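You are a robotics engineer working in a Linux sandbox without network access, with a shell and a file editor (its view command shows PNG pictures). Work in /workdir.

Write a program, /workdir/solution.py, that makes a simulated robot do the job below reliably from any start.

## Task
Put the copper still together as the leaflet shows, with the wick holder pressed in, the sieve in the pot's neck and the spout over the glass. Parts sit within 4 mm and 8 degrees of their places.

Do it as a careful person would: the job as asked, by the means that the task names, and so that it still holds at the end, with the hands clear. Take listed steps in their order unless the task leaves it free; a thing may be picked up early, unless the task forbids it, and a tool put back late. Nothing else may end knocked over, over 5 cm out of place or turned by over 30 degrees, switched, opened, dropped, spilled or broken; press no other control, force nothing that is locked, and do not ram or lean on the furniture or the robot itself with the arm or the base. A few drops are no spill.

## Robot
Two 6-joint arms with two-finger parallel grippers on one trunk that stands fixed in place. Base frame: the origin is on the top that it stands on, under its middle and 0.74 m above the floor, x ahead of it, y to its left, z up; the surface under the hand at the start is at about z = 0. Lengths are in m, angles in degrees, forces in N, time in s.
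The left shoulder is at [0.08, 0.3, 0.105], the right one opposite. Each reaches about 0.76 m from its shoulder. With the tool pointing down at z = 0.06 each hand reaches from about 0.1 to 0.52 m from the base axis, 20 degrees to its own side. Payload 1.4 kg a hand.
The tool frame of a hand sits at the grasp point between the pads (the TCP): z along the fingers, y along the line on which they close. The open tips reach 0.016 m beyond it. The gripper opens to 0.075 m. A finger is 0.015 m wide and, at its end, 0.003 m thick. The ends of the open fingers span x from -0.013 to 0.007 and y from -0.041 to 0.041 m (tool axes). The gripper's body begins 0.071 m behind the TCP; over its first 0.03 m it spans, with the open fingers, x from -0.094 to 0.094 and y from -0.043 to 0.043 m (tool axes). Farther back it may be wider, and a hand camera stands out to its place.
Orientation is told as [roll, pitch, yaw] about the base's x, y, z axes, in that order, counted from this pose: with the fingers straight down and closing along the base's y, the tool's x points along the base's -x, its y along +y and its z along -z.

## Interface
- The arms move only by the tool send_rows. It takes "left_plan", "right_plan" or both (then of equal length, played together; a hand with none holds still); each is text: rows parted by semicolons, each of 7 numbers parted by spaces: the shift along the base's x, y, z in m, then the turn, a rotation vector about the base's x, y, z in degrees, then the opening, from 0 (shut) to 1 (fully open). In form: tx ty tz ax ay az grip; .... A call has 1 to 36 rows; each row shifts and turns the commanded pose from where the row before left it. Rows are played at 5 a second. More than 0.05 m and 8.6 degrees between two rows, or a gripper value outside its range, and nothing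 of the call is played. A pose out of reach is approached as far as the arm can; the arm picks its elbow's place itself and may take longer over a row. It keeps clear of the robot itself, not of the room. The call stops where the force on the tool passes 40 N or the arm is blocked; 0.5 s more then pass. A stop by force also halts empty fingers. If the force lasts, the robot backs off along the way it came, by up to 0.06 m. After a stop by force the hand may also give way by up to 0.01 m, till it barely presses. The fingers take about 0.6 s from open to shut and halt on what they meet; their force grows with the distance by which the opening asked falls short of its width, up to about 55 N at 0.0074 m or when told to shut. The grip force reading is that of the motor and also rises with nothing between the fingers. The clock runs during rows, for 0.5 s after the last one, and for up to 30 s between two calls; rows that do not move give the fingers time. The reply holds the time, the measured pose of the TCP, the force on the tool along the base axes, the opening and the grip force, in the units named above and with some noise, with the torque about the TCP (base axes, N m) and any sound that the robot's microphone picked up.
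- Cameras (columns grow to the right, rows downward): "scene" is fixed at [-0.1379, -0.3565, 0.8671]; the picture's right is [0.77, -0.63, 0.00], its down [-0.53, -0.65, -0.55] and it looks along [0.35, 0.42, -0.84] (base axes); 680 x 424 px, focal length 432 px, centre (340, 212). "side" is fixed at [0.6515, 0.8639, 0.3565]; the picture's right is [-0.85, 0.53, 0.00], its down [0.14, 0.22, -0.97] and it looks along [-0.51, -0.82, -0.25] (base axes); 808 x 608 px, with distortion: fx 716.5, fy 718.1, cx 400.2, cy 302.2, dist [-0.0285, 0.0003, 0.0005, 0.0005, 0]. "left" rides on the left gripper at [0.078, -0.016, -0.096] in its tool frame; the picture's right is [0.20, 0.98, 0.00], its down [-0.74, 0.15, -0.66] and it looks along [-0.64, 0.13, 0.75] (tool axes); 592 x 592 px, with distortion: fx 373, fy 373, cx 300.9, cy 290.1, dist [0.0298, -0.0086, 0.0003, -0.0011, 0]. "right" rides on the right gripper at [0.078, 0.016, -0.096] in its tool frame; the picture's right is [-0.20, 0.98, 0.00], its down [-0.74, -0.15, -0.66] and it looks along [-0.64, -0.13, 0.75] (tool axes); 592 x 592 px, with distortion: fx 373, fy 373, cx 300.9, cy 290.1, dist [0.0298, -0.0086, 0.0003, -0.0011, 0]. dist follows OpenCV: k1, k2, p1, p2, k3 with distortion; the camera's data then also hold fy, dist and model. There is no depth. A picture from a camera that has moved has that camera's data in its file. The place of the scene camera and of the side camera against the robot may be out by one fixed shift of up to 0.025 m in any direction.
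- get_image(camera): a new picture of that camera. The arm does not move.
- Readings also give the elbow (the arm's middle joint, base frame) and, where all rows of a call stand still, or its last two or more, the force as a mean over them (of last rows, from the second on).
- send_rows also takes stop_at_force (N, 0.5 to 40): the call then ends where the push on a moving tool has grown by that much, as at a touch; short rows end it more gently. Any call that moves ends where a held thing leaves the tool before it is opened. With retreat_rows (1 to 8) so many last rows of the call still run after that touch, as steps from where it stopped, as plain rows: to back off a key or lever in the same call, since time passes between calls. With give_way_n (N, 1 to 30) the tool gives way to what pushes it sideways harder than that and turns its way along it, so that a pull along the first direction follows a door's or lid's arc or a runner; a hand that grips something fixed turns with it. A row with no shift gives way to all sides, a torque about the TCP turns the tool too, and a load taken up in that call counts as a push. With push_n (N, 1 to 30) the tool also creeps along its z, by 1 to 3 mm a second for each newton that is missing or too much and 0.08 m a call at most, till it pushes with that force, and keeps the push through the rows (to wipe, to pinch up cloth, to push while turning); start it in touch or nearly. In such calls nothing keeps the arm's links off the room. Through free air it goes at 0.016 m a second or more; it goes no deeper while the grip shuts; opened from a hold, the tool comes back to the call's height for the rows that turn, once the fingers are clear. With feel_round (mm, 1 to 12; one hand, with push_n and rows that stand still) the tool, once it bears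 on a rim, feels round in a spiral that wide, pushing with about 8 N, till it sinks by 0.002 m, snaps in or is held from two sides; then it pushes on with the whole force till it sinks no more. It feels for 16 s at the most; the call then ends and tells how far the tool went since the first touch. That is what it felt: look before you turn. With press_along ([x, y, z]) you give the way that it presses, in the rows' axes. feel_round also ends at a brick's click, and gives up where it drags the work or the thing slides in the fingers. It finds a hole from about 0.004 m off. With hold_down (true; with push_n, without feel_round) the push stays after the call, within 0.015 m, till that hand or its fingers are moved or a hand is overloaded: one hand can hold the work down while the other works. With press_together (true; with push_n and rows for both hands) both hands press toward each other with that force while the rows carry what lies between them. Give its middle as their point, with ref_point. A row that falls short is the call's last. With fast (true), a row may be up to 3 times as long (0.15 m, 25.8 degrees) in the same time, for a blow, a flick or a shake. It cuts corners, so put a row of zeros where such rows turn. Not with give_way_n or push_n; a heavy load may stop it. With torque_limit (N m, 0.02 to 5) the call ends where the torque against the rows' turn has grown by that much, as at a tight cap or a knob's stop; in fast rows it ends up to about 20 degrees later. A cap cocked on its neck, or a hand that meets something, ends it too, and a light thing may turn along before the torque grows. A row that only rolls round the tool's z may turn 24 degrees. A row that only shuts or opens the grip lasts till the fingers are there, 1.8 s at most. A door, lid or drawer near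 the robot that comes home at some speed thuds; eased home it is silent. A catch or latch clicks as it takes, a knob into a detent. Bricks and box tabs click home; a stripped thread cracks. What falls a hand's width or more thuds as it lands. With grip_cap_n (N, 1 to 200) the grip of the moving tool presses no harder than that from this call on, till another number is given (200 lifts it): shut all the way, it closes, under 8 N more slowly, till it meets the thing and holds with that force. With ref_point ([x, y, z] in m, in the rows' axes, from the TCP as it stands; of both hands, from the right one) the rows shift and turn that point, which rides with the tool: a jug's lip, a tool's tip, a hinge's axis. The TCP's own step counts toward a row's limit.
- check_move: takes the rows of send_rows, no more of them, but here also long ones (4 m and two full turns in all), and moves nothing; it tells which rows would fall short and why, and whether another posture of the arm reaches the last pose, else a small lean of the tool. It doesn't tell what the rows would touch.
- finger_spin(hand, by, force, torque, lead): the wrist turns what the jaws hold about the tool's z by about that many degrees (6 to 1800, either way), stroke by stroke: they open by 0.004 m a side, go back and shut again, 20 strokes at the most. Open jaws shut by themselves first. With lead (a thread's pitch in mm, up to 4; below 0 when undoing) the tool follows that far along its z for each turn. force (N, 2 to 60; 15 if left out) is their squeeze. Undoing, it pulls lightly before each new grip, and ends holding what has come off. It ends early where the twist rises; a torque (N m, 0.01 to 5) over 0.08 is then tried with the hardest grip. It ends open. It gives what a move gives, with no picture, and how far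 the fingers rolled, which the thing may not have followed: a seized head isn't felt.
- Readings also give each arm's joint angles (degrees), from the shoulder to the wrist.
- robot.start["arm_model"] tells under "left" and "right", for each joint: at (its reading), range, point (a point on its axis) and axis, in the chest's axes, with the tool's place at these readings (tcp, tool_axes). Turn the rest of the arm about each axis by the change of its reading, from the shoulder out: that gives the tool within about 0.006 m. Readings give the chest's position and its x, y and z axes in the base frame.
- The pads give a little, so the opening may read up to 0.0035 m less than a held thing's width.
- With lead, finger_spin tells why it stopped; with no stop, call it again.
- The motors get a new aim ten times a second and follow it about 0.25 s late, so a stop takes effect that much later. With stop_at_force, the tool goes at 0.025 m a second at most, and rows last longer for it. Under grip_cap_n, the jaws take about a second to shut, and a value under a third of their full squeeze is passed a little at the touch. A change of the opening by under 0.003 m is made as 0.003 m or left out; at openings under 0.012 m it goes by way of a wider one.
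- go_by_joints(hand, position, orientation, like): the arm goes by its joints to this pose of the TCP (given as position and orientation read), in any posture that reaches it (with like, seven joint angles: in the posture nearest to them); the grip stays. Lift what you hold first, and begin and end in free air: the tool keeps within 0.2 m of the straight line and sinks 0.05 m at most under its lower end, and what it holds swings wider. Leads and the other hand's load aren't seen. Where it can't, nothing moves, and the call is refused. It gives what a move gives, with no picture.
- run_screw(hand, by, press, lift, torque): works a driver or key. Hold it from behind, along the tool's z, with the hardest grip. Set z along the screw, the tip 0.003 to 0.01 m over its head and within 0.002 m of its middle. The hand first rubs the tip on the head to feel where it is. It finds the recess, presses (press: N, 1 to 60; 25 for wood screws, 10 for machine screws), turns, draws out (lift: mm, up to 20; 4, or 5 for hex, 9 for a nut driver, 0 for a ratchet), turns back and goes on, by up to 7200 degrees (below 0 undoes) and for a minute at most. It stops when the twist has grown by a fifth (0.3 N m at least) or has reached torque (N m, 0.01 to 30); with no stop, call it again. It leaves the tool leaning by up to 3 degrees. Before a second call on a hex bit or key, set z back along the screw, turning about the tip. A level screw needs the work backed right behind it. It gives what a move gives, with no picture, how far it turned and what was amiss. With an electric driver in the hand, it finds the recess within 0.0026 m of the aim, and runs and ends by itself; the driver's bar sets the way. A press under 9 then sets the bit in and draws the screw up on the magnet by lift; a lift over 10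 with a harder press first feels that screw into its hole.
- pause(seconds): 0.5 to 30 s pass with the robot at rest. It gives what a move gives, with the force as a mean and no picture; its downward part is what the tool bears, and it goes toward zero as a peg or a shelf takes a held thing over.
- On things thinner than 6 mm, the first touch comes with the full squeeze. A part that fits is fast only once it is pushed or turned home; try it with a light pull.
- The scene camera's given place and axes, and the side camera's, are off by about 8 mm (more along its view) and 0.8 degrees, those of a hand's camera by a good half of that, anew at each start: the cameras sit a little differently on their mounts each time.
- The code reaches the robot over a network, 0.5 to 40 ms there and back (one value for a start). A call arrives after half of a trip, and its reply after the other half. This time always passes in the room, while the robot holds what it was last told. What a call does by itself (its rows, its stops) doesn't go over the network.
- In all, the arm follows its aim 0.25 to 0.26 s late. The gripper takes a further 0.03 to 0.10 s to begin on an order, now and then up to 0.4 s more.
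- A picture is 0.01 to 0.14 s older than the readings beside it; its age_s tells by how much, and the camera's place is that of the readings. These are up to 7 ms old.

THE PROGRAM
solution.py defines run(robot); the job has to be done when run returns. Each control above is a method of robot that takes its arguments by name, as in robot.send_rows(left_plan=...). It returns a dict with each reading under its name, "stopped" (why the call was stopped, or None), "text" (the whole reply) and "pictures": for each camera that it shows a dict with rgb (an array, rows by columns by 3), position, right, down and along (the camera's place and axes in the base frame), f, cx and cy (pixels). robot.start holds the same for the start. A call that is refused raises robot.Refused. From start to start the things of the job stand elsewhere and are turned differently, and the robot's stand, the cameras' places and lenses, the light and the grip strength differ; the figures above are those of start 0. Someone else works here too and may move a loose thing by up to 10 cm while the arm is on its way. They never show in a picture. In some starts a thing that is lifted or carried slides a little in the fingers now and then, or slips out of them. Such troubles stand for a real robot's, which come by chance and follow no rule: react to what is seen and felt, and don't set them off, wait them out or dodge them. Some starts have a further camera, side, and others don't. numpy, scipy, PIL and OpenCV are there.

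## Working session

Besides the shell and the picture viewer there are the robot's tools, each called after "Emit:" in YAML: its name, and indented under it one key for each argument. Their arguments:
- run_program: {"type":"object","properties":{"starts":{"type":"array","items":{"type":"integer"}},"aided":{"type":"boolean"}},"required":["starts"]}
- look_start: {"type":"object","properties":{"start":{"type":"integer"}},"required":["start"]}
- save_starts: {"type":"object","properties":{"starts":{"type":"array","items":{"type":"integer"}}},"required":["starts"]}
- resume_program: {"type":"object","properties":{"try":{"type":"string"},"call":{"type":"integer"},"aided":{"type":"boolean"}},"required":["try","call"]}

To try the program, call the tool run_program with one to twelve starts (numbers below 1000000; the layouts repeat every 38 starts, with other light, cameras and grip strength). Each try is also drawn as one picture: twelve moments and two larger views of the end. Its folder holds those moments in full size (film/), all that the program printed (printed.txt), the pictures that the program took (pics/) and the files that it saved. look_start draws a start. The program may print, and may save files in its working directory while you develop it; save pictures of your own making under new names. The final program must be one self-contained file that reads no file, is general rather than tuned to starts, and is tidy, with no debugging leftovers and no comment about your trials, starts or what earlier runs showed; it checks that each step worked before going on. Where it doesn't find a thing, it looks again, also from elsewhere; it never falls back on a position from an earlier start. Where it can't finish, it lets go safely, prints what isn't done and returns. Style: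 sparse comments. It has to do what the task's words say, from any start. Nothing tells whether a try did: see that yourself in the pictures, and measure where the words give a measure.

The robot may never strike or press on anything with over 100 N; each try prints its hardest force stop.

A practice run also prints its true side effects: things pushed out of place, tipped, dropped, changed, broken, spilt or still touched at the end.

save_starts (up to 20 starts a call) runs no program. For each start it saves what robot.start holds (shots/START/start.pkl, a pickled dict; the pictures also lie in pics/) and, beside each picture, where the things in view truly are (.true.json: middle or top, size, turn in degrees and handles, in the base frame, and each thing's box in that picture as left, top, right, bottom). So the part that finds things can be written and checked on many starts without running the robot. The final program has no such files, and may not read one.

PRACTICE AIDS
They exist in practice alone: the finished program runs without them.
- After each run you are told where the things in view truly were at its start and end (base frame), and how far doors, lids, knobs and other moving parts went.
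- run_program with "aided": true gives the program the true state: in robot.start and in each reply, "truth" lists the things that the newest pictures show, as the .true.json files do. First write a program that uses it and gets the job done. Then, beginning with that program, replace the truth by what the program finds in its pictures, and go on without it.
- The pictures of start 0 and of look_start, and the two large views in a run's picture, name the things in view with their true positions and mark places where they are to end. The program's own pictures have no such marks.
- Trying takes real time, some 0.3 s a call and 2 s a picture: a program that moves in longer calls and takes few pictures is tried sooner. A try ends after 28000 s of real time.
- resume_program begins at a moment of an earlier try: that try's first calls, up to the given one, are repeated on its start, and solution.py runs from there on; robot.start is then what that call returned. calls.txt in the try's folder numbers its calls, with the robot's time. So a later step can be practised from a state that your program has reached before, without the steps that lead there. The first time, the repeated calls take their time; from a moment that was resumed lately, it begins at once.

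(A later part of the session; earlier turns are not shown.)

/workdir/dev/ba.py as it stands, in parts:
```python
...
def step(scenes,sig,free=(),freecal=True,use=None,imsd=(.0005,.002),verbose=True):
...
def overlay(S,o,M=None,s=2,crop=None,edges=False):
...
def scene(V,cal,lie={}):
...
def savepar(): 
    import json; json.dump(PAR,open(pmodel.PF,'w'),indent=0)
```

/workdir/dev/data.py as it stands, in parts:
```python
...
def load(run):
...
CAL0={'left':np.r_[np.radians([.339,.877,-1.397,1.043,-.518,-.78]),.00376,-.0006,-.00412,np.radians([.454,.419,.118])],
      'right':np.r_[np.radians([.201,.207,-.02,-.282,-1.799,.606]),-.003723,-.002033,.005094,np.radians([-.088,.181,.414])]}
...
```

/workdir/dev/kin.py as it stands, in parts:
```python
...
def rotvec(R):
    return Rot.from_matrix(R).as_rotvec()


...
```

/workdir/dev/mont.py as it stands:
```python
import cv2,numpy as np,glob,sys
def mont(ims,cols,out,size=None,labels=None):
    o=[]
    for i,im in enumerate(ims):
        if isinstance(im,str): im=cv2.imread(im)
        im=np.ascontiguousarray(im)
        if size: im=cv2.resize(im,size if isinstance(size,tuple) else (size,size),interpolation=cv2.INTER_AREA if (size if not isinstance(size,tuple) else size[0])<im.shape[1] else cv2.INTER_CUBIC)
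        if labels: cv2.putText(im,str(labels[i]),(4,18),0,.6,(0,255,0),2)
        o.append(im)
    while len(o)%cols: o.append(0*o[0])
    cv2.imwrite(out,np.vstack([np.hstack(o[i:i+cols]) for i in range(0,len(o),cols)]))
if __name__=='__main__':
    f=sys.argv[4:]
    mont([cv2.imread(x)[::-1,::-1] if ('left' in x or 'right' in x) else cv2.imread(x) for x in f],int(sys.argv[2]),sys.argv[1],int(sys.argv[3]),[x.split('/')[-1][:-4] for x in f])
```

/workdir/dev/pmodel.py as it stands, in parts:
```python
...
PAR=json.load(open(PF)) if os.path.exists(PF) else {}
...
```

View /workdir/tmp/a.png

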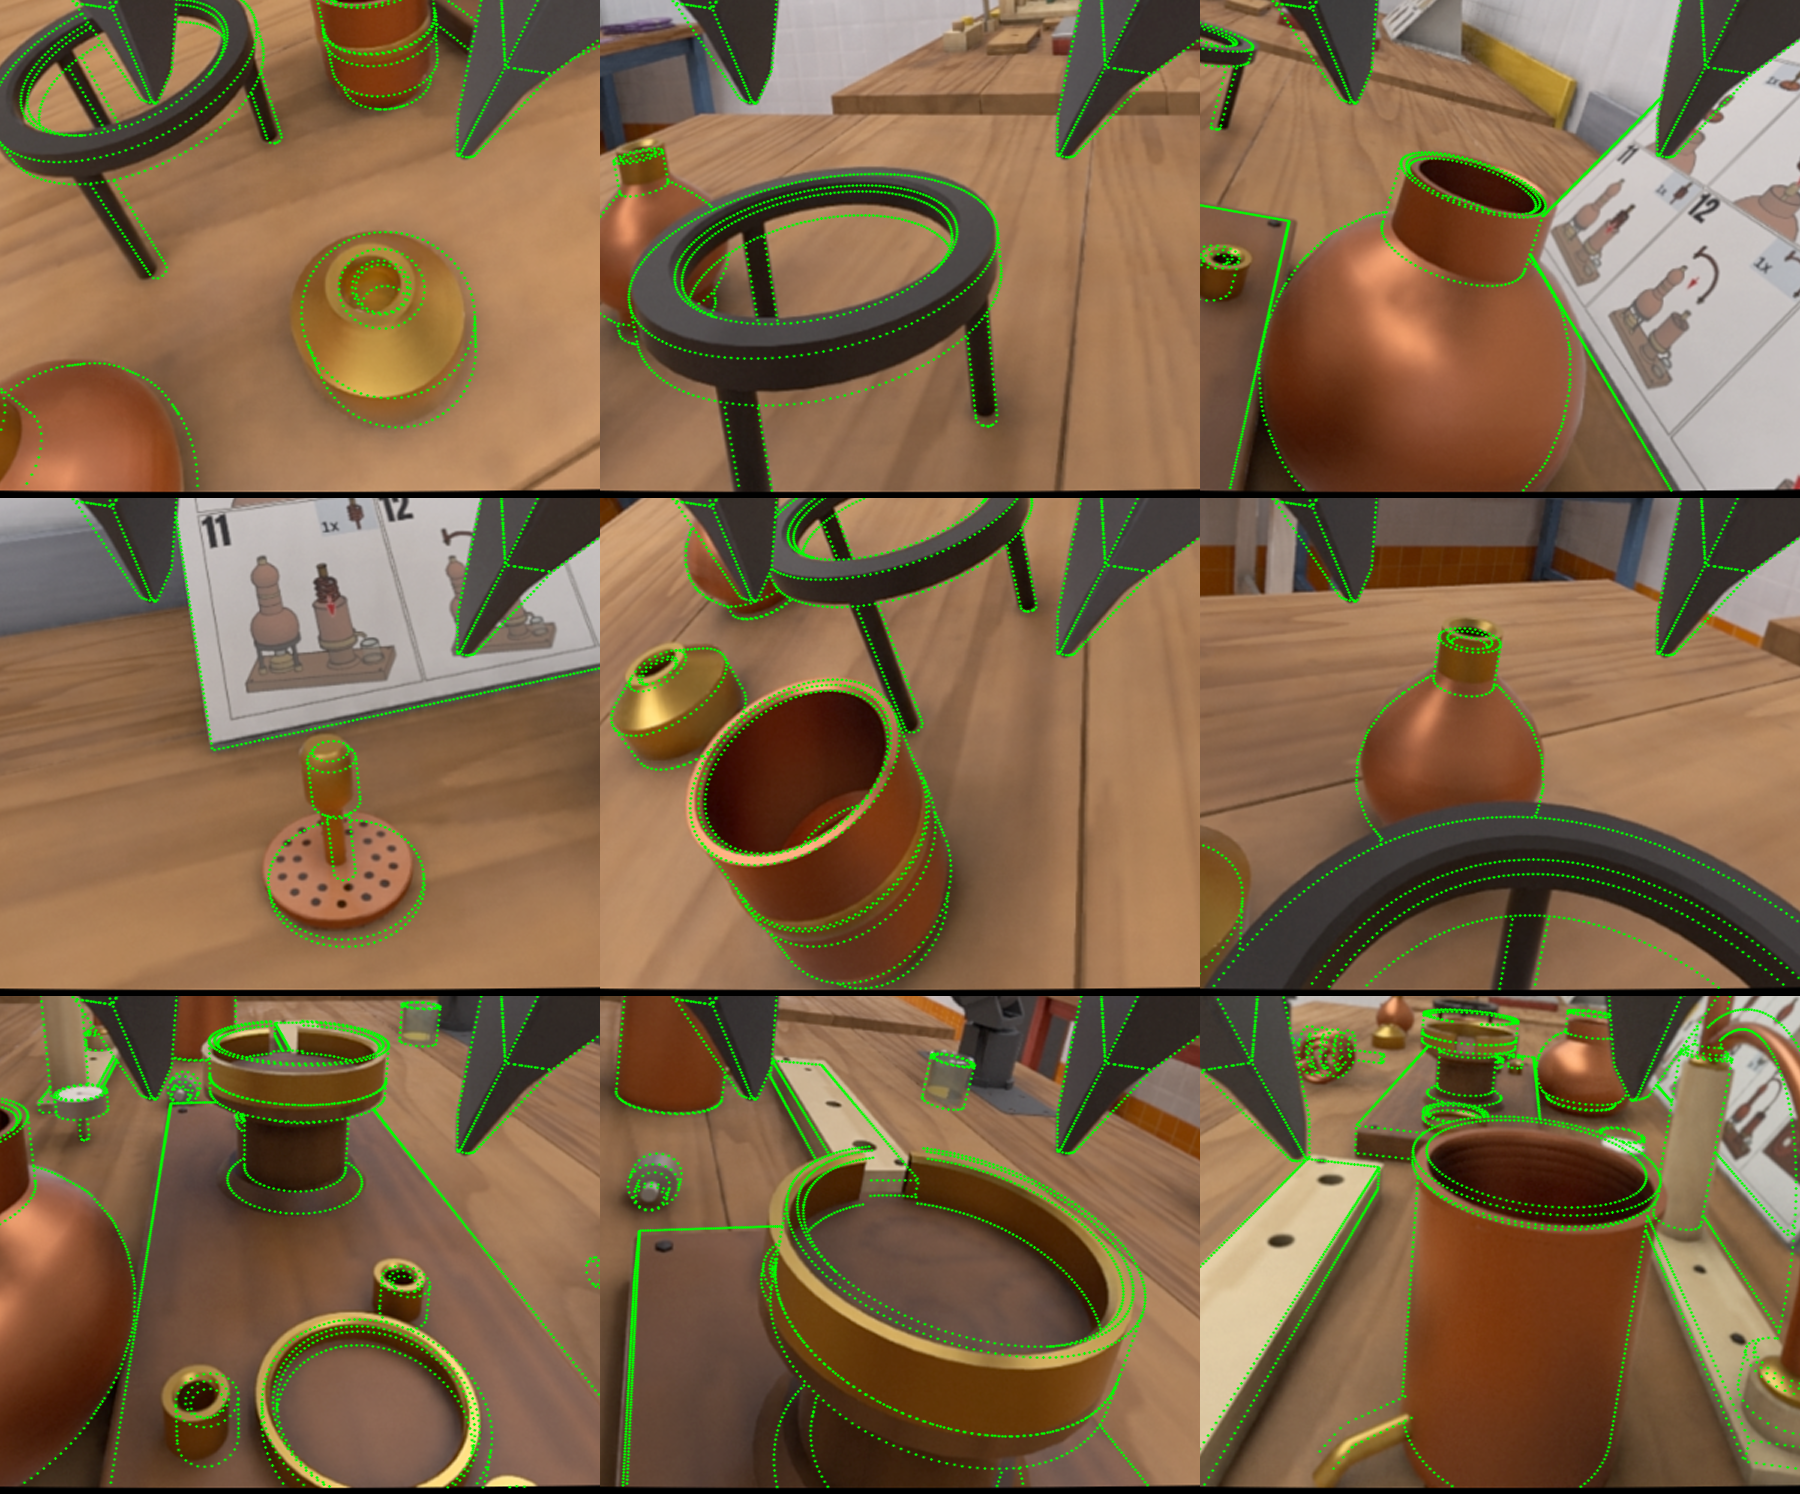

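```bash
cd /workdir/dev; cat > /tmp/t2.py <<'E'
import sys; sys.path.insert(0,'/workdir/dev')
from ba import *
from mont import mont
import time,pickle
V6=load(6); V=[o for o in V6+load(5) if o['cam'] in SIDE and o['tag']!='grip']; S=scene(V,CAL0)
for o in V:
    for t in o['truth']:
        if t['tilt']>3: last=t
print({t['name']:(t['yaw'],t['tilt'],t['centre']) for o in V for t in o['truth'] if t['tilt']>3})
del S['T']['coil'],S['T']['wick']
free=['board','burner','trivet','pot','sieve','column','dome','glass','pail','thermo','pipe','finger','strip','rack','leaflet']
t=time.time()
for sig in (6,6,5,4): step([S],sig,free=['strip','rack','board.x','board.w','leaflet'],imsd=(.0005,.002)); print(time.time()-t)
for sig in (4,3,3,3,2,2,2,1.5,1.5,1.2,1,1): step([S],sig,free=free,imsd=(.0007,.003))
print(time.time()-t)
for n in free: print(n,{k.split('.')[1]:round(v,1) for k,v in PAR.items() if k.startswith(n+'.')})
savepar(); pickle.dump(S,open('/workdir/tmp/S0.pkl','wb'))
ims=[overlay(S,V6[i],s=1.5,crop=(100,260,500,592)) for i in (16,19,24,29,34,38,46,50,59)]
mont(ims,3,'/workdir/tmp/a.png')
E
python3 /tmp/t2.py
```

```text
{'copper coil': (177.0, 90, [0.176, 0.186, 0.024]), 'wick holder': (-98.0, 90, [0.388, -0.062, 0.011])}
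6 board 0.46/2.93 burner 0.67/3.05 column 0.54/2.75 dome 0.63/3.36 finger 0.42/3.36 glass 0.55/3.72 leaflet 0.65/3.35 pail 0.54/2.88 pipe 0.60/2.96 pot 0.53/3.54 rack 0.57/3.03 sieve 0.58/2.83 strip 0.50/4.10 thermo 0.46/3.69 trivet 0.62/3.13
13.209466695785522
6 board 0.55/2.27 burner 0.73/2.16 column 0.62/2.01 dome 0.71/2.52 finger 0.46/2.70 glass 0.61/3.38 leaflet 0.72/2.43 pail 0.61/2.42 pipe 0.66/2.73 pot 0.62/2.35 rack 0.67/1.96 sieve 0.64/2.12 strip 0.70/2.85 thermo 0.56/2.26 trivet 0.69/2.31
18.726569175720215
5 board 0.56/1.82 burner 0.72/1.87 column 0.62/1.65 dome 0.71/2.00 finger 0.46/2.19 glass 0.60/2.92 leaflet 0.70/1.87 pail 0.63/1.97 pipe 0.68/2.21 pot 0.62/1.89 rack 0.68/1.48 sieve 0.63/1.82 strip 0.80/1.72 thermo 0.60/1.42 trivet 0.70/1.89
24.515255451202393
4 board 0.55/1.57 burner 0.69/1.68 column 0.60/1.45 dome 0.69/1.69 finger 0.44/1.94 glass 0.55/2.34 leaflet 0.67/1.43 pail 0.63/1.43 pipe 0.69/1.70 pot 0.60/1.59 rack 0.67/1.16 sieve 0.61/1.58 strip 0.81/1.05 thermo 0.60/1.13 trivet 0.69/1.67
30.097575187683105
4 board 0.55/1.54 burner 0.70/1.62 column 0.60/1.43 dome 0.69/1.57 finger 0.45/1.90 glass 0.57/2.30 leaflet 0.69/1.26 pail 0.64/1.35 pipe 0.71/1.58 pot 0.60/1.55 rack 0.68/1.10 sieve 0.62/1.52 strip 0.82/0.97 thermo 0.62/1.05 trivet 0.70/1.64
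3 board 0.57/1.07 burner 0.69/1.26 column 0.60/0.99 dome 0.70/1.16 finger 0.45/1.17 glass 0.55/1.62 leaflet 0.66/0.96 pail 0.64/0.93 pipe 0.71/1.07 pot 0.62/0.97 rack 0.68/0.79 sieve 0.62/1.22 strip 0.81/0.66 thermo 0.62/0.82 trivet 0.72/1.01
3 board 0.60/0.88 burner 0.71/1.11 column 0.60/0.91 dome 0.71/1.03 finger 0.45/1.13 glass 0.58/1.50 leaflet 0.68/0.82 pail 0.71/0.86 pipe 0.72/0.95 pot 0.63/0.90 rack 0.68/0.72 sieve 0.64/1.12 strip 0.82/0.57 thermo 0.64/0.76 trivet 0.74/0.71
3 board 0.60/0.77 burner 0.71/1.07 column 0.60/0.90 dome 0.71/1.01 finger 0.45/1.12 glass 0.60/1.39 leaflet 0.69/0.77 pail 0.64/0.89 pipe 0.72/0.89 pot 0.63/0.89 rack 0.69/0.66 sieve 0.64/1.04 strip 0.82/0.55 thermo 0.64/0.75 trivet 0.75/0.61
2 board 0.58/0.68 burner 0.66/0.94 column 0.58/0.81 dome 0.67/0.91 finger 0.42/0.95 glass 0.51/1.00 leaflet 0.67/0.64 pail 0.63/0.73 pipe 0.68/0.73 pot 0.60/0.74 rack 0.67/0.55 sieve 0.59/0.81 strip 0.79/0.49 thermo 0.60/0.63 trivet 0.73/0.54
2 board 0.58/0.62 burner 0.67/0.80 column 0.58/0.74 dome 0.69/0.81 finger 0.43/0.87 glass 0.53/0.95 leaflet 0.67/0.54 pail 0.64/0.67 pipe 0.69/0.65 pot 0.60/0.70 rack 0.67/0.48 sieve 0.60/0.75 strip 0.80/0.38 thermo 0.62/0.58 trivet 0.74/0.45
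2 board 0.58/0.62 burner 0.67/0.79 column 0.58/0.73 dome 0.69/0.79 finger 0.43/0.87 glass 0.53/0.94 leaflet 0.68/0.51 pail 0.64/0.66 pipe 0.69/0.63 pot 0.60/0.70 rack 0.67/0.47 sieve 0.60/0.75 strip 0.80/0.38 thermo 0.62/0.59 trivet 0.74/0.46
1.5 board 0.56/0.58 burner 0.63/0.72 column 0.55/0.67 dome 0.66/0.75 finger 0.41/0.77 glass 0.47/0.82 leaflet 0.65/0.40 pail 0.62/0.61 pipe 0.67/0.56 pot 0.57/0.62 rack 0.66/0.44 sieve 0.56/0.64 strip 0.78/0.38 thermo 0.59/0.52 trivet 0.72/0.43
1.5 board 0.56/0.55 burner 0.64/0.66 column 0.56/0.63 dome 0.67/0.68 finger 0.41/0.72 glass 0.48/0.78 leaflet 0.67/0.33 pail 0.63/0.59 pipe 0.67/0.53 pot 0.57/0.61 rack 0.66/0.41 sieve 0.57/0.61 strip 0.79/0.32 thermo 0.60/0.50 trivet 0.73/0.39
1.2 board 0.54/0.53 burner 0.60/0.61 column 0.53/0.59 dome 0.64/0.63 finger 0.39/0.64 glass 0.43/0.68 leaflet 0.66/0.31 pail 0.61/0.54 pipe 0.64/0.49 pot 0.53/0.56 rack 0.65/0.39 sieve 0.54/0.53 strip 0.78/0.32 thermo 0.57/0.46 trivet 0.71/0.38
1 board 0.52/0.49 burner 0.59/0.53 column 0.51/0.54 dome 0.61/0.56 finger 0.38/0.55 glass 0.39/0.57 leaflet 0.65/0.26 pail 0.59/0.51 pipe 0.62/0.45 pot 0.50/0.52 rack 0.64/0.36 sieve 0.52/0.48 strip 0.77/0.28 thermo 0.55/0.43 trivet 0.70/0.35
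1 board 0.52/0.48 burner 0.59/0.50 column 0.52/0.53 dome 0.62/0.53 finger 0.39/0.52 glass 0.41/0.55 leaflet 0.66/0.25 pail 0.59/0.50 pipe 0.62/0.44 pot 0.50/0.51 rack 0.64/0.35 sieve 0.52/0.47 strip 0.77/0.27 thermo 0.56/0.42 trivet 0.71/0.34
108.15933442115784
board {'x0': -64.3, 'x1': 229.7, 'w': 64.5, 'z': 19.6, 'X': 130.0, 'R': 43.0, 'pro': 41.1, 'zp': 70.2, 'ri': 24.7, 'ro': 28.1, 'rz': 26.5, 'rc': 1.1, 'si': 4.4, 'so': 8.0, 'sz': 31.6, 'sc': 1.1, 'gi': 20.7, 'go': 24.1, 'gz': 24.5, 'gc': 1.1, 'G': 196.0, 'pri': 36.5, 'prz': 83.9, 'prc': 1.5, 'notch': 8.0, 'f0': 35.8, 'f1': 25.5, 'fz': 24.9, 'cz': 56.6, 'f2': 32.0, 'cz2': 65.1}
burner {'r': 23.8, 'rt': 12.1, 'ri': 7.3, 'c': 0.9, 'h': 30.2, 'd': 18.4, 's': 18.9}
trivet {'R': 42.9, 'l': 3.6, 'z0': 58.2, 'h': 67.9, 'ri': 37.6, 'ro': 47.8, 'c': 1.5, 'lc': 1.0}
pot {'f': 35.7, 'zf': 7.5, 'n': 23.9, 'ni': 20.6, 'c': 1.2, 'h': 89.5, 'zl': 73.3, 'rl': 17.1, 'zn': 69.8, 'r16': 47.1, 'r24': 49.3, 'r32': 50.0, 'r40': 48.9, 'r48': 46.3, 'r56': 40.9, 'r63': 33.1, 'rs': 43.0}
sieve {'r': 19.8, 't': 2.2, 's': 2.6, 'k': 6.1, 'h': 36.7, 'z0': 19.9, 'z1': 22.7, 'z2': 34.8, 'kt': 4.8}
column {'f': 20.1, 'r': 23.9, 'ri': 20.7, 'c': 1.3, 'zf': 11.5, 'h': 56.5, 'b': 24.2, 'fi': 16.9, 'zi': 15.6, 'fc': 0.8, 'b0': 29.7, 'b1': 36.8}
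dome {'f': 19.8, 'zf': 12.0, 'n': 9.5, 'ni': 5.5, 'c': 1.8, 'h': 74.3, 'zn': 60.6, 'fc': 1.0, 'r18': 27.1, 'r24': 29.0, 'r30': 29.4, 'r37': 28.3, 'r44': 24.4, 'r50': 17.8, 'r56': 12.0, 'rs': 23.7}
glass {'r0': 19.5, 'r': 20.2, 'ri': 17.2, 'h': 40.0, 'zb': 6.0}
pail {'r': 35.5, 'l': 37.3, 'ri': 33.5, 'h': 89.7, 'zb': 2.2, 'so': 11.5, 'si': 6.2, 'sz': 29.3, 'sc': 2.9, 'l0': 85.6, 'l1': 87.0, 'sd': 3.0, 's0': 11.8, 'sx1': 54.2, 's1': 9.6, 'sx2': 60.1, 's2': 4.1, 'sr': 3.1}
thermo {'s': 2.6, 'z': 18.9, 'r': 14.9, 'h': 30.4, 'c': 0.5, 'rd': 14.0}
pipe {'z0': 93.3, 'z1': 12.1, 'r': 6.2, 'h': 132.6, 'g': 5.0, 'C': 10.3, 't': 4.8, 'ri': 2.7, 'c': 0.8, 'a': 2.3, 'b': 5.4, 'L': 130.1, 'pl': 12.0, 'r1': 6.0, 'b0': 99.1, 'b1x': 40.5, 'b1z': 134.3, 'b2x': 139.0, 'b2z': 126.5}
finger {'t0': 2.2, 't1': 6.0, 't2': 19.6, 'xa': -5.6, 'zt': 15.7, 'xb': 5.8, 'xc': 6.4, 'zc': 13.1, 'z1': -16.8, 'xm': -28.7, 'xn': 8.1, 'xo': 9.4, 'z2': -57.7, 'xp': -56.8, 'xq': 13.2, 'xr': 12.7}
strip {'z': 19.9, 'a': 100.2, 'w': 22.2}
rack {'z': 7.0, 'w': 18.1, 'x0': -20.1, 'x1': 150.0, 'r': 13.0, 'h0': 103.9, 'h1': 21.3}
leaflet {'w': 210.4, 'y0': -96.7, 'z0': 4.0, 'y1': 52.8, 'z1': 260.5}
```

View /workdir/tmp/a.png

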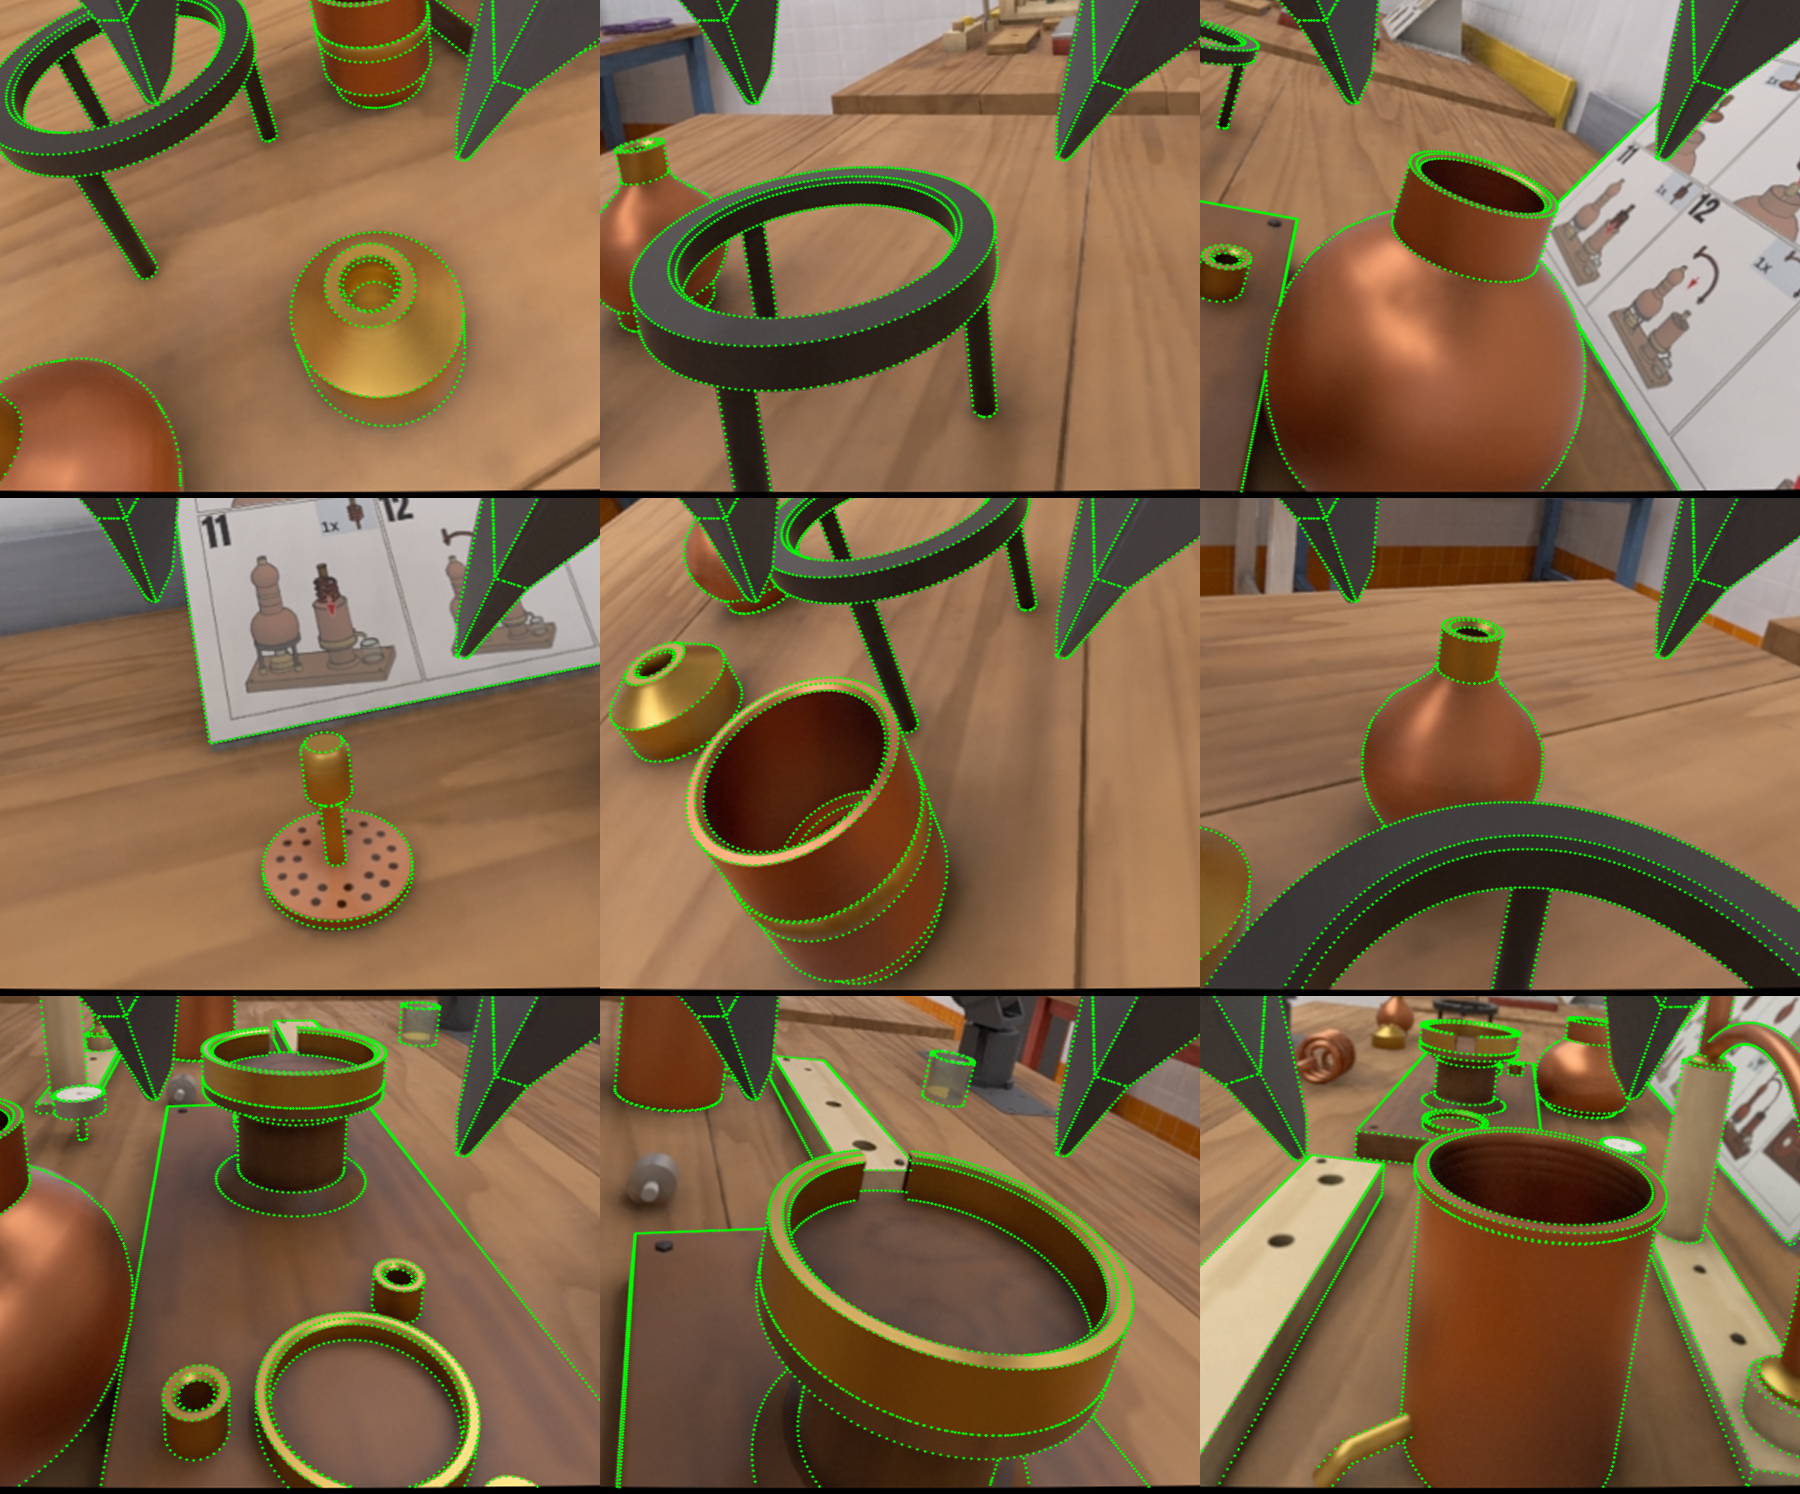

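```bash
cd /workdir/dev; cat > /tmp/t3.py <<'E'
import sys; sys.path.insert(0,'/workdir/dev')
from ba import *
from mont import mont
import time,pickle
V7=load(7); V=[o for o in V7 if o['cam'] in SIDE and o['tag']!='grip'][6:]
print({t['name']:(t['yaw'],t['tilt'],t['centre']) for o in V for t in o['truth'] if t['tilt']>3})
S=scene(V,{h:np.zeros(12) for h in SIDE})
keep={k:S['T'].pop(k) for k in ('coil','wick','thermo')}
for sig in (25,25,20,20,15,15,12,10,8,6,5,4,3,2,1.5,1): step([S],sig,imsd=(.0005,.002),verbose=sig<3)
print(np.degrees(S['cal']['right'][:6]),S['cal']['right'][6:])
S['T'].update(keep); pickle.dump(S,open('/workdir/tmp/S12.pkl','wb'))
ims=[overlay(S,V7[i],s=1.5,crop=(100,260,500,592)) for i in (12,13,15,16,24,25,27,28,29)]
mont(ims,3,'/workdir/tmp/a.png')
E
python3 /tmp/t3.py
```

```text
{'copper coil': (-95.0, 90, [0.211, -0.467, 0.024]), 'round thermometer': (88.0, 90, [0.332, -0.222, 0.015]), 'wick holder': (140.0, 90, [0.179, -0.307, 0.011])}
2 board 0.44/0.99 burner 0.08/1.51 finger 0.35/1.08 glass 0.12/1.32 leaflet 0.53/1.20 pail 0.57/1.06 pipe 0.68/0.87 rack 0.67/0.71 strip 0.69/0.74 trivet 0.33/0.69
1.5 board 0.42/0.81 burner 0.04/0.76 finger 0.33/0.83 glass 0.10/1.09 leaflet 0.46/0.78 pail 0.55/0.79 pipe 0.64/0.71 rack 0.66/0.54 strip 0.68/0.56 trivet 0.31/0.60
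1 board 0.38/0.62 burner 0.02/0.44 finger 0.30/0.64 glass 0.06/0.69 leaflet 0.41/0.53 pail 0.50/0.60 pipe 0.60/0.56 rack 0.63/0.42 strip 0.64/0.43 trivet 0.29/0.58
[ 0.583  0.343  0.118  1.487 -1.284  0.12 ] [ 0.004  0.001 -0.001 -0.004  0.004  0.018]
```

View /workdir/tmp/a.png

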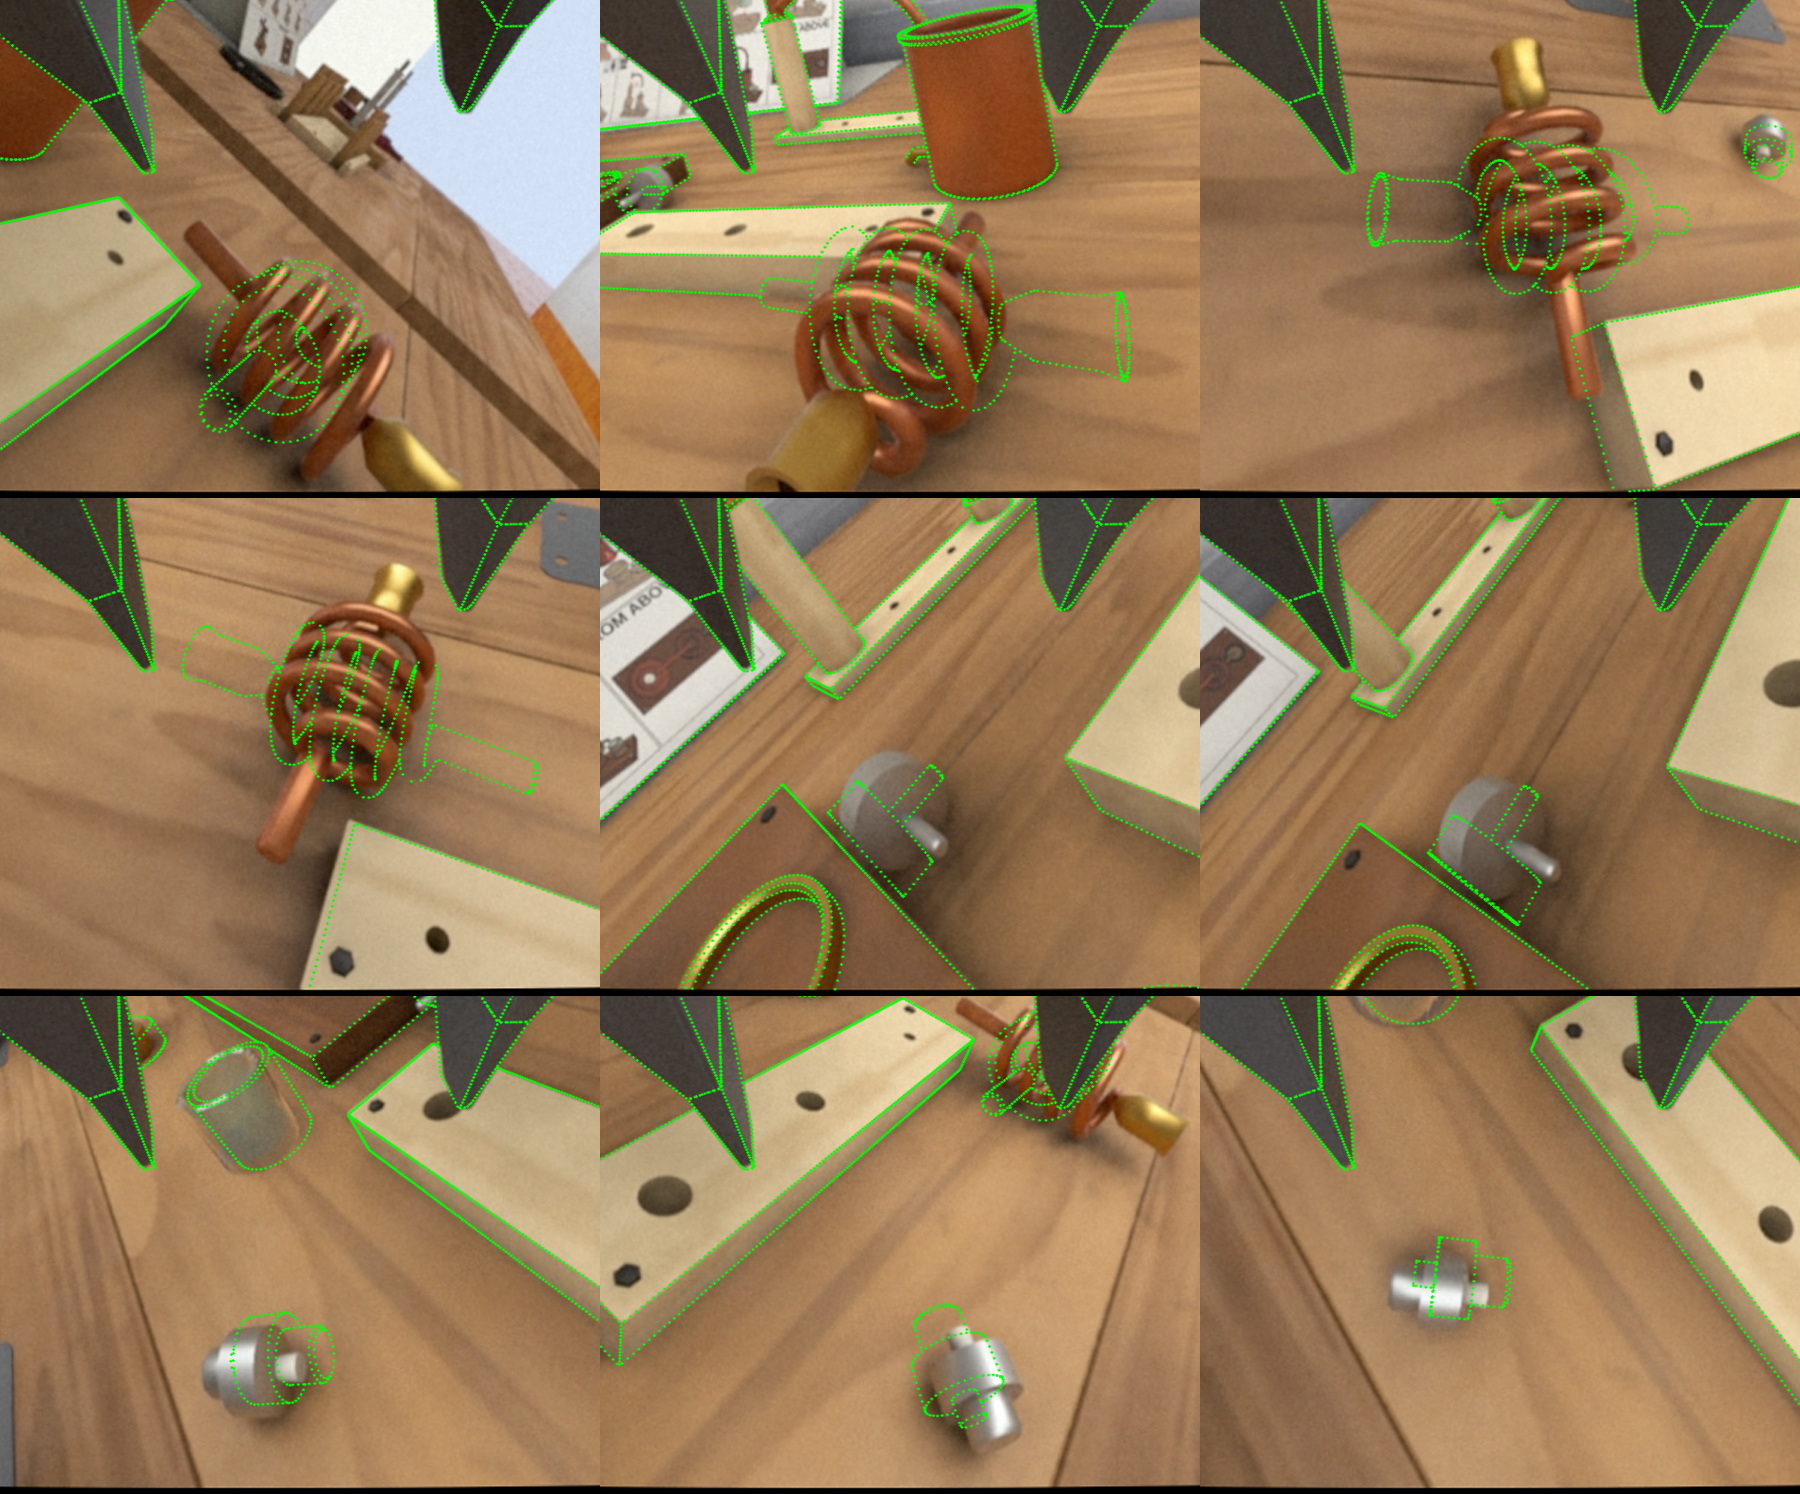

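```bash
cd /workdir/dev; cat > /tmp/t3.py <<'E'
import sys; sys.path.insert(0,'/workdir/dev')
from ba import *
from mont import mont
import time,pickle
V7=load(7); V=[o for o in V7 if o['cam'] in SIDE and o['tag']!='grip'][6:]
S=scene(V,{h:np.zeros(12) for h in SIDE},lie={'coil':-90,'wick':180,'thermo':-90})
keep={k:S['T'].pop(k) for k in ('coil','burner')}
for sig in (25,20,15,12,10,8): step([S],sig,imsd=(.0005,.002),verbose=sig<3)
for sig in (10,8,8,6,6,5,5,4,4,3,3,2,2,1.5,1,1): step([S],sig,imsd=(.003,.012),verbose=sig<2)
print(np.degrees(S['cal']['right'][:6]),S['cal']['right'][6:])
for o in V: print(o['tag'][:10],np.degrees(o['q']).round(),o['d'][:3]*1e3,np.degrees(o['d'][3:]),round(o['fit'],2))
for k,T in S['T'].items(): print(k,(T[:3,3]-S['prior'][k][0][:3,3])*1e3,np.degrees(rotvec(T[:3,:3]@S['prior'][k][0][:3,:3].T)))
S['T'].update(keep); pickle.dump(S,open('/workdir/tmp/S12.pkl','wb'))
ims=[overlay(S,V7[i],s=1.5,crop=(100,260,500,592)) for i in (12,13,15,16,24,25,27,28,29)]
mont(ims,3,'/workdir/tmp/a.png')
S0=pickle.load(open('/workdir/tmp/S0.pkl','rb'))
D=np.array([o['d'] for o in S0['V']]); print(D[:,:3].std(0)*1e3,np.degrees(D[:,3:].std(0)))
for h in SIDE: print(np.degrees(S0['cal'][h][:6]),S0['cal'][h][6:9]*1e3,np.degrees(S0['cal'][h][9:]))
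for k,T in S0['T'].items(): print(k,(T[:3,3]-S0['prior'][k][0][:3,3])*1e3,np.degrees(rotvec(T[:3,:3]@S0['prior'][k][0][:3,:3].T)))
E
python3 /tmp/t3.py
```

```text
1.5 board 0.46/0.72 finger 0.36/0.63 glass 0.47/0.59 leaflet 0.53/0.75 pail 0.61/0.54 pipe 0.73/0.53 rack 0.68/0.40 strip 0.70/0.29 thermo 0.45/0.51 trivet 0.50/0.50 wick 0.29/0.88
1 board 0.40/0.63 finger 0.34/0.51 glass 0.42/0.51 leaflet 0.51/0.46 pail 0.57/0.44 pipe 0.69/0.46 rack 0.67/0.35 strip 0.69/0.24 thermo 0.40/0.39 trivet 0.46/0.47 wick 0.21/0.66
1 board 0.39/0.63 finger 0.34/0.50 glass 0.43/0.51 leaflet 0.58/0.34 pail 0.58/0.44 pipe 0.69/0.46 rack 0.67/0.33 strip 0.68/0.23 thermo 0.41/0.38 trivet 0.46/0.48 wick 0.21/0.63
[ 0.559  1.013 -0.442  1.177 -1.307  0.915] [ 0.002  0.001 -0.002 -0.002  0.019  0.013]
copper coo [-56.  26.  83.  85.  51. -81.] [-5.327  0.932  3.08 ] [ 0.701 -0.334 -0.035] 0.48
copper coo [ -2. -16. 124.  55. -38. 109.] [-0.455  0.554  1.952] [ 0.941  0.091 -0.022] 0.49
copper coo [  8. -23. 141.  22. -39. -29.] [-0.924  0.715  3.327] [ 0.586  0.011 -0.199] 0.57
copper coo [-33.  -4. 108.  50.  22. -40.] [-2.499  2.887  2.101] [0.641 0.092 0.073] 0.55
copper coo [-32.  16.  86.  80.   2. 113.] [ 1.912  0.955 -1.645] [0.81  0.331 0.034] 0.43
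copper coo [-45.   3. 104.  70.  12. 112.] [ 3.232 -2.172  1.844] [ 1.282  0.116 -0.04 ] 0.49
copper coi [  5.   9. 115.  84. -50.  63.] [-3.735  1.016 -0.382] [0.088 0.053 0.334] 0.43
copper coi [ -75.    1.  111.   83.   38. -110.] [-5.557  0.831  4.958] [ 0.754 -0.371 -0.109] 0.42
copper coi [-78. -26. 130.  62.  34. -47.] [-0.189  7.332  4.684] [0.217 0.119 0.379] 0.5
copper coi [-76.  13. 104.  84.  15. 104.] [ 6.35  -3.719  1.512] [ 1.006  0.182 -0.227] 0.42
copper coi [-50.  -5. 112.  73.  -7.  98.] [ 5.799 -1.937  1.289] [ 0.249  0.489 -0.334] 0.42
copper coi [ -33.   -9.  113.   78.    1. -103.] [-2.326 -1.758  0.502] [ 1.087 -0.209  0.22 ] 0.47
swan neck  [ -8. -42. 155.  -1.   8. -53.] [3.182 2.203 4.531] [0.617 0.49  0.106] 0.52
swan neck  [ 24.  22.  75.  83. -53.  99.] [-4.632  1.95   1.283] [ 1.013 -0.275 -0.04 ] 0.45
swan neck  [ -29.   14.   84.   75.   41. -113.] [-2.524 -1.357 -0.409] [ 0.719 -0.135  0.182] 0.45
swan neck  [ 21.  10.  90.  58. -37.  -2.] [-0.533 -3.79   0.54 ] [ 0.975  0.226 -0.286] 0.52
swan neck  [ -7.   8.  78.  72.  12. -74.] [-0.631 -0.2   -1.83 ] [0.77  0.219 0.139] 0.45
swan neck  [  14.   21.   69.   84.  -15. -107.] [ 3.722  0.463 -1.496] [ 0.437 -0.     0.087] 0.45
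round ther [  1. -38. 149.  25.   8.  35.] [-0.355 -1.837  4.222] [ 1.217  0.102 -0.179] 0.53
round ther [ -3. -33. 145.  30.   8.  43.] [-0.499 -0.802  3.13 ] [ 1.112  0.132 -0.106] 0.56
round ther [ -5. -13. 128.  39.  22.   9.] [-1.321 -0.571  1.014] [ 0.993  0.192 -0.002] 0.49
wick holde [-14.  -2. 120.  82.  24. -87.] [-1.198 -2.904 -1.864] [ 1.291 -0.035 -0.132] 0.35
wick holde [  6.  -9. 124.  73. -19.  51.] [-3.949  1.185  0.306] [0.48  0.033 0.208] 0.46
wick holde [ 32.  -8. 129.  71. -11. -33.] [ 2.266 -5.078 -0.104] [ 0.964 -0.018  0.32 ] 0.47
trivet [-0.029  0.05  -0.   ] [ 0.     0.    -0.014]
pot [0. 0. 0.] [0. 0. 0.]
sieve [0. 0. 0.] [0. 0. 0.]
column [0. 0. 0.] [0. 0. 0.]
dome [0. 0. 0.] [0. 0. 0.]
glass [-0.646  0.196 -0.   ] [-0.  0.  0.]
pail [-0.625 -0.55  -0.   ] [0.    0.    0.278]
pipe [-0.199 -0.126 -0.387] [ 0.126 -0.052 -0.065]
thermo [ 0.006 -0.416 -0.035] [0.005 0.144 0.18 ]
wick [-1.795  0.347 -1.205] [-2.63  -3.133 -0.566]
leaflet [-0.35   0.151  0.   ] [-0.     0.    -0.059]
board [-1.101 -0.139 -0.   ] [0.    0.001 0.129]
rack [-0.517 -0.331  0.001] [-0.    -0.    -0.078]
strip [ 1.15   9.537 -0.   ] [ 0.     0.    -0.004]
[0.764 1.091 0.827] [0.275 0.25  0.197]
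[ 0.413  0.24  -0.201  0.431 -0.68  -0.526] [ 3.293  0.426 -5.016] [ 0.464  0.653 -0.466]
[ 0.6   -0.167  0.409 -0.538 -1.648  0.705] [-4.613 -1.401  4.123] [0.012 0.207 0.77 ]
burner [-1.014 -0.48   0.003] [ 0.  0. -0.]
trivet [-1.011 -0.587 -0.   ] [0.001 0.003 0.319]
pot [ 0.858  0.206 -0.003] [-0.001  0.001 -0.   ]
sieve [-0.41   0.459 -0.003] [ 0.  0. -0.]
column [-0.037 -0.374 -0.002] [ 0.     0.001 -0.   ]
dome [-1.248 -1.222  0.001] [ 0.  0. -0.]
glass [ 0.439 -1.816  0.001] [0. 0. 0.]
pail [ 1.809 -0.07  -0.002] [-0.001  0.002  0.004]
pipe [ 0.826 -0.664 -0.471] [0.186 0.198 0.255]
thermo [ 1.262 -0.346 -0.003] [0. 0. 0.]
leaflet [ 0.038  1.121 -0.   ] [0.001 0.    0.578]
board [ 0.028 -1.345  0.007] [0.001 0.016 0.24 ]
rack [ 1.146 -1.079  0.003] [-0.001  0.     0.114]
strip [3.325 8.23  0.001] [-0.001  0.001  0.185]
```

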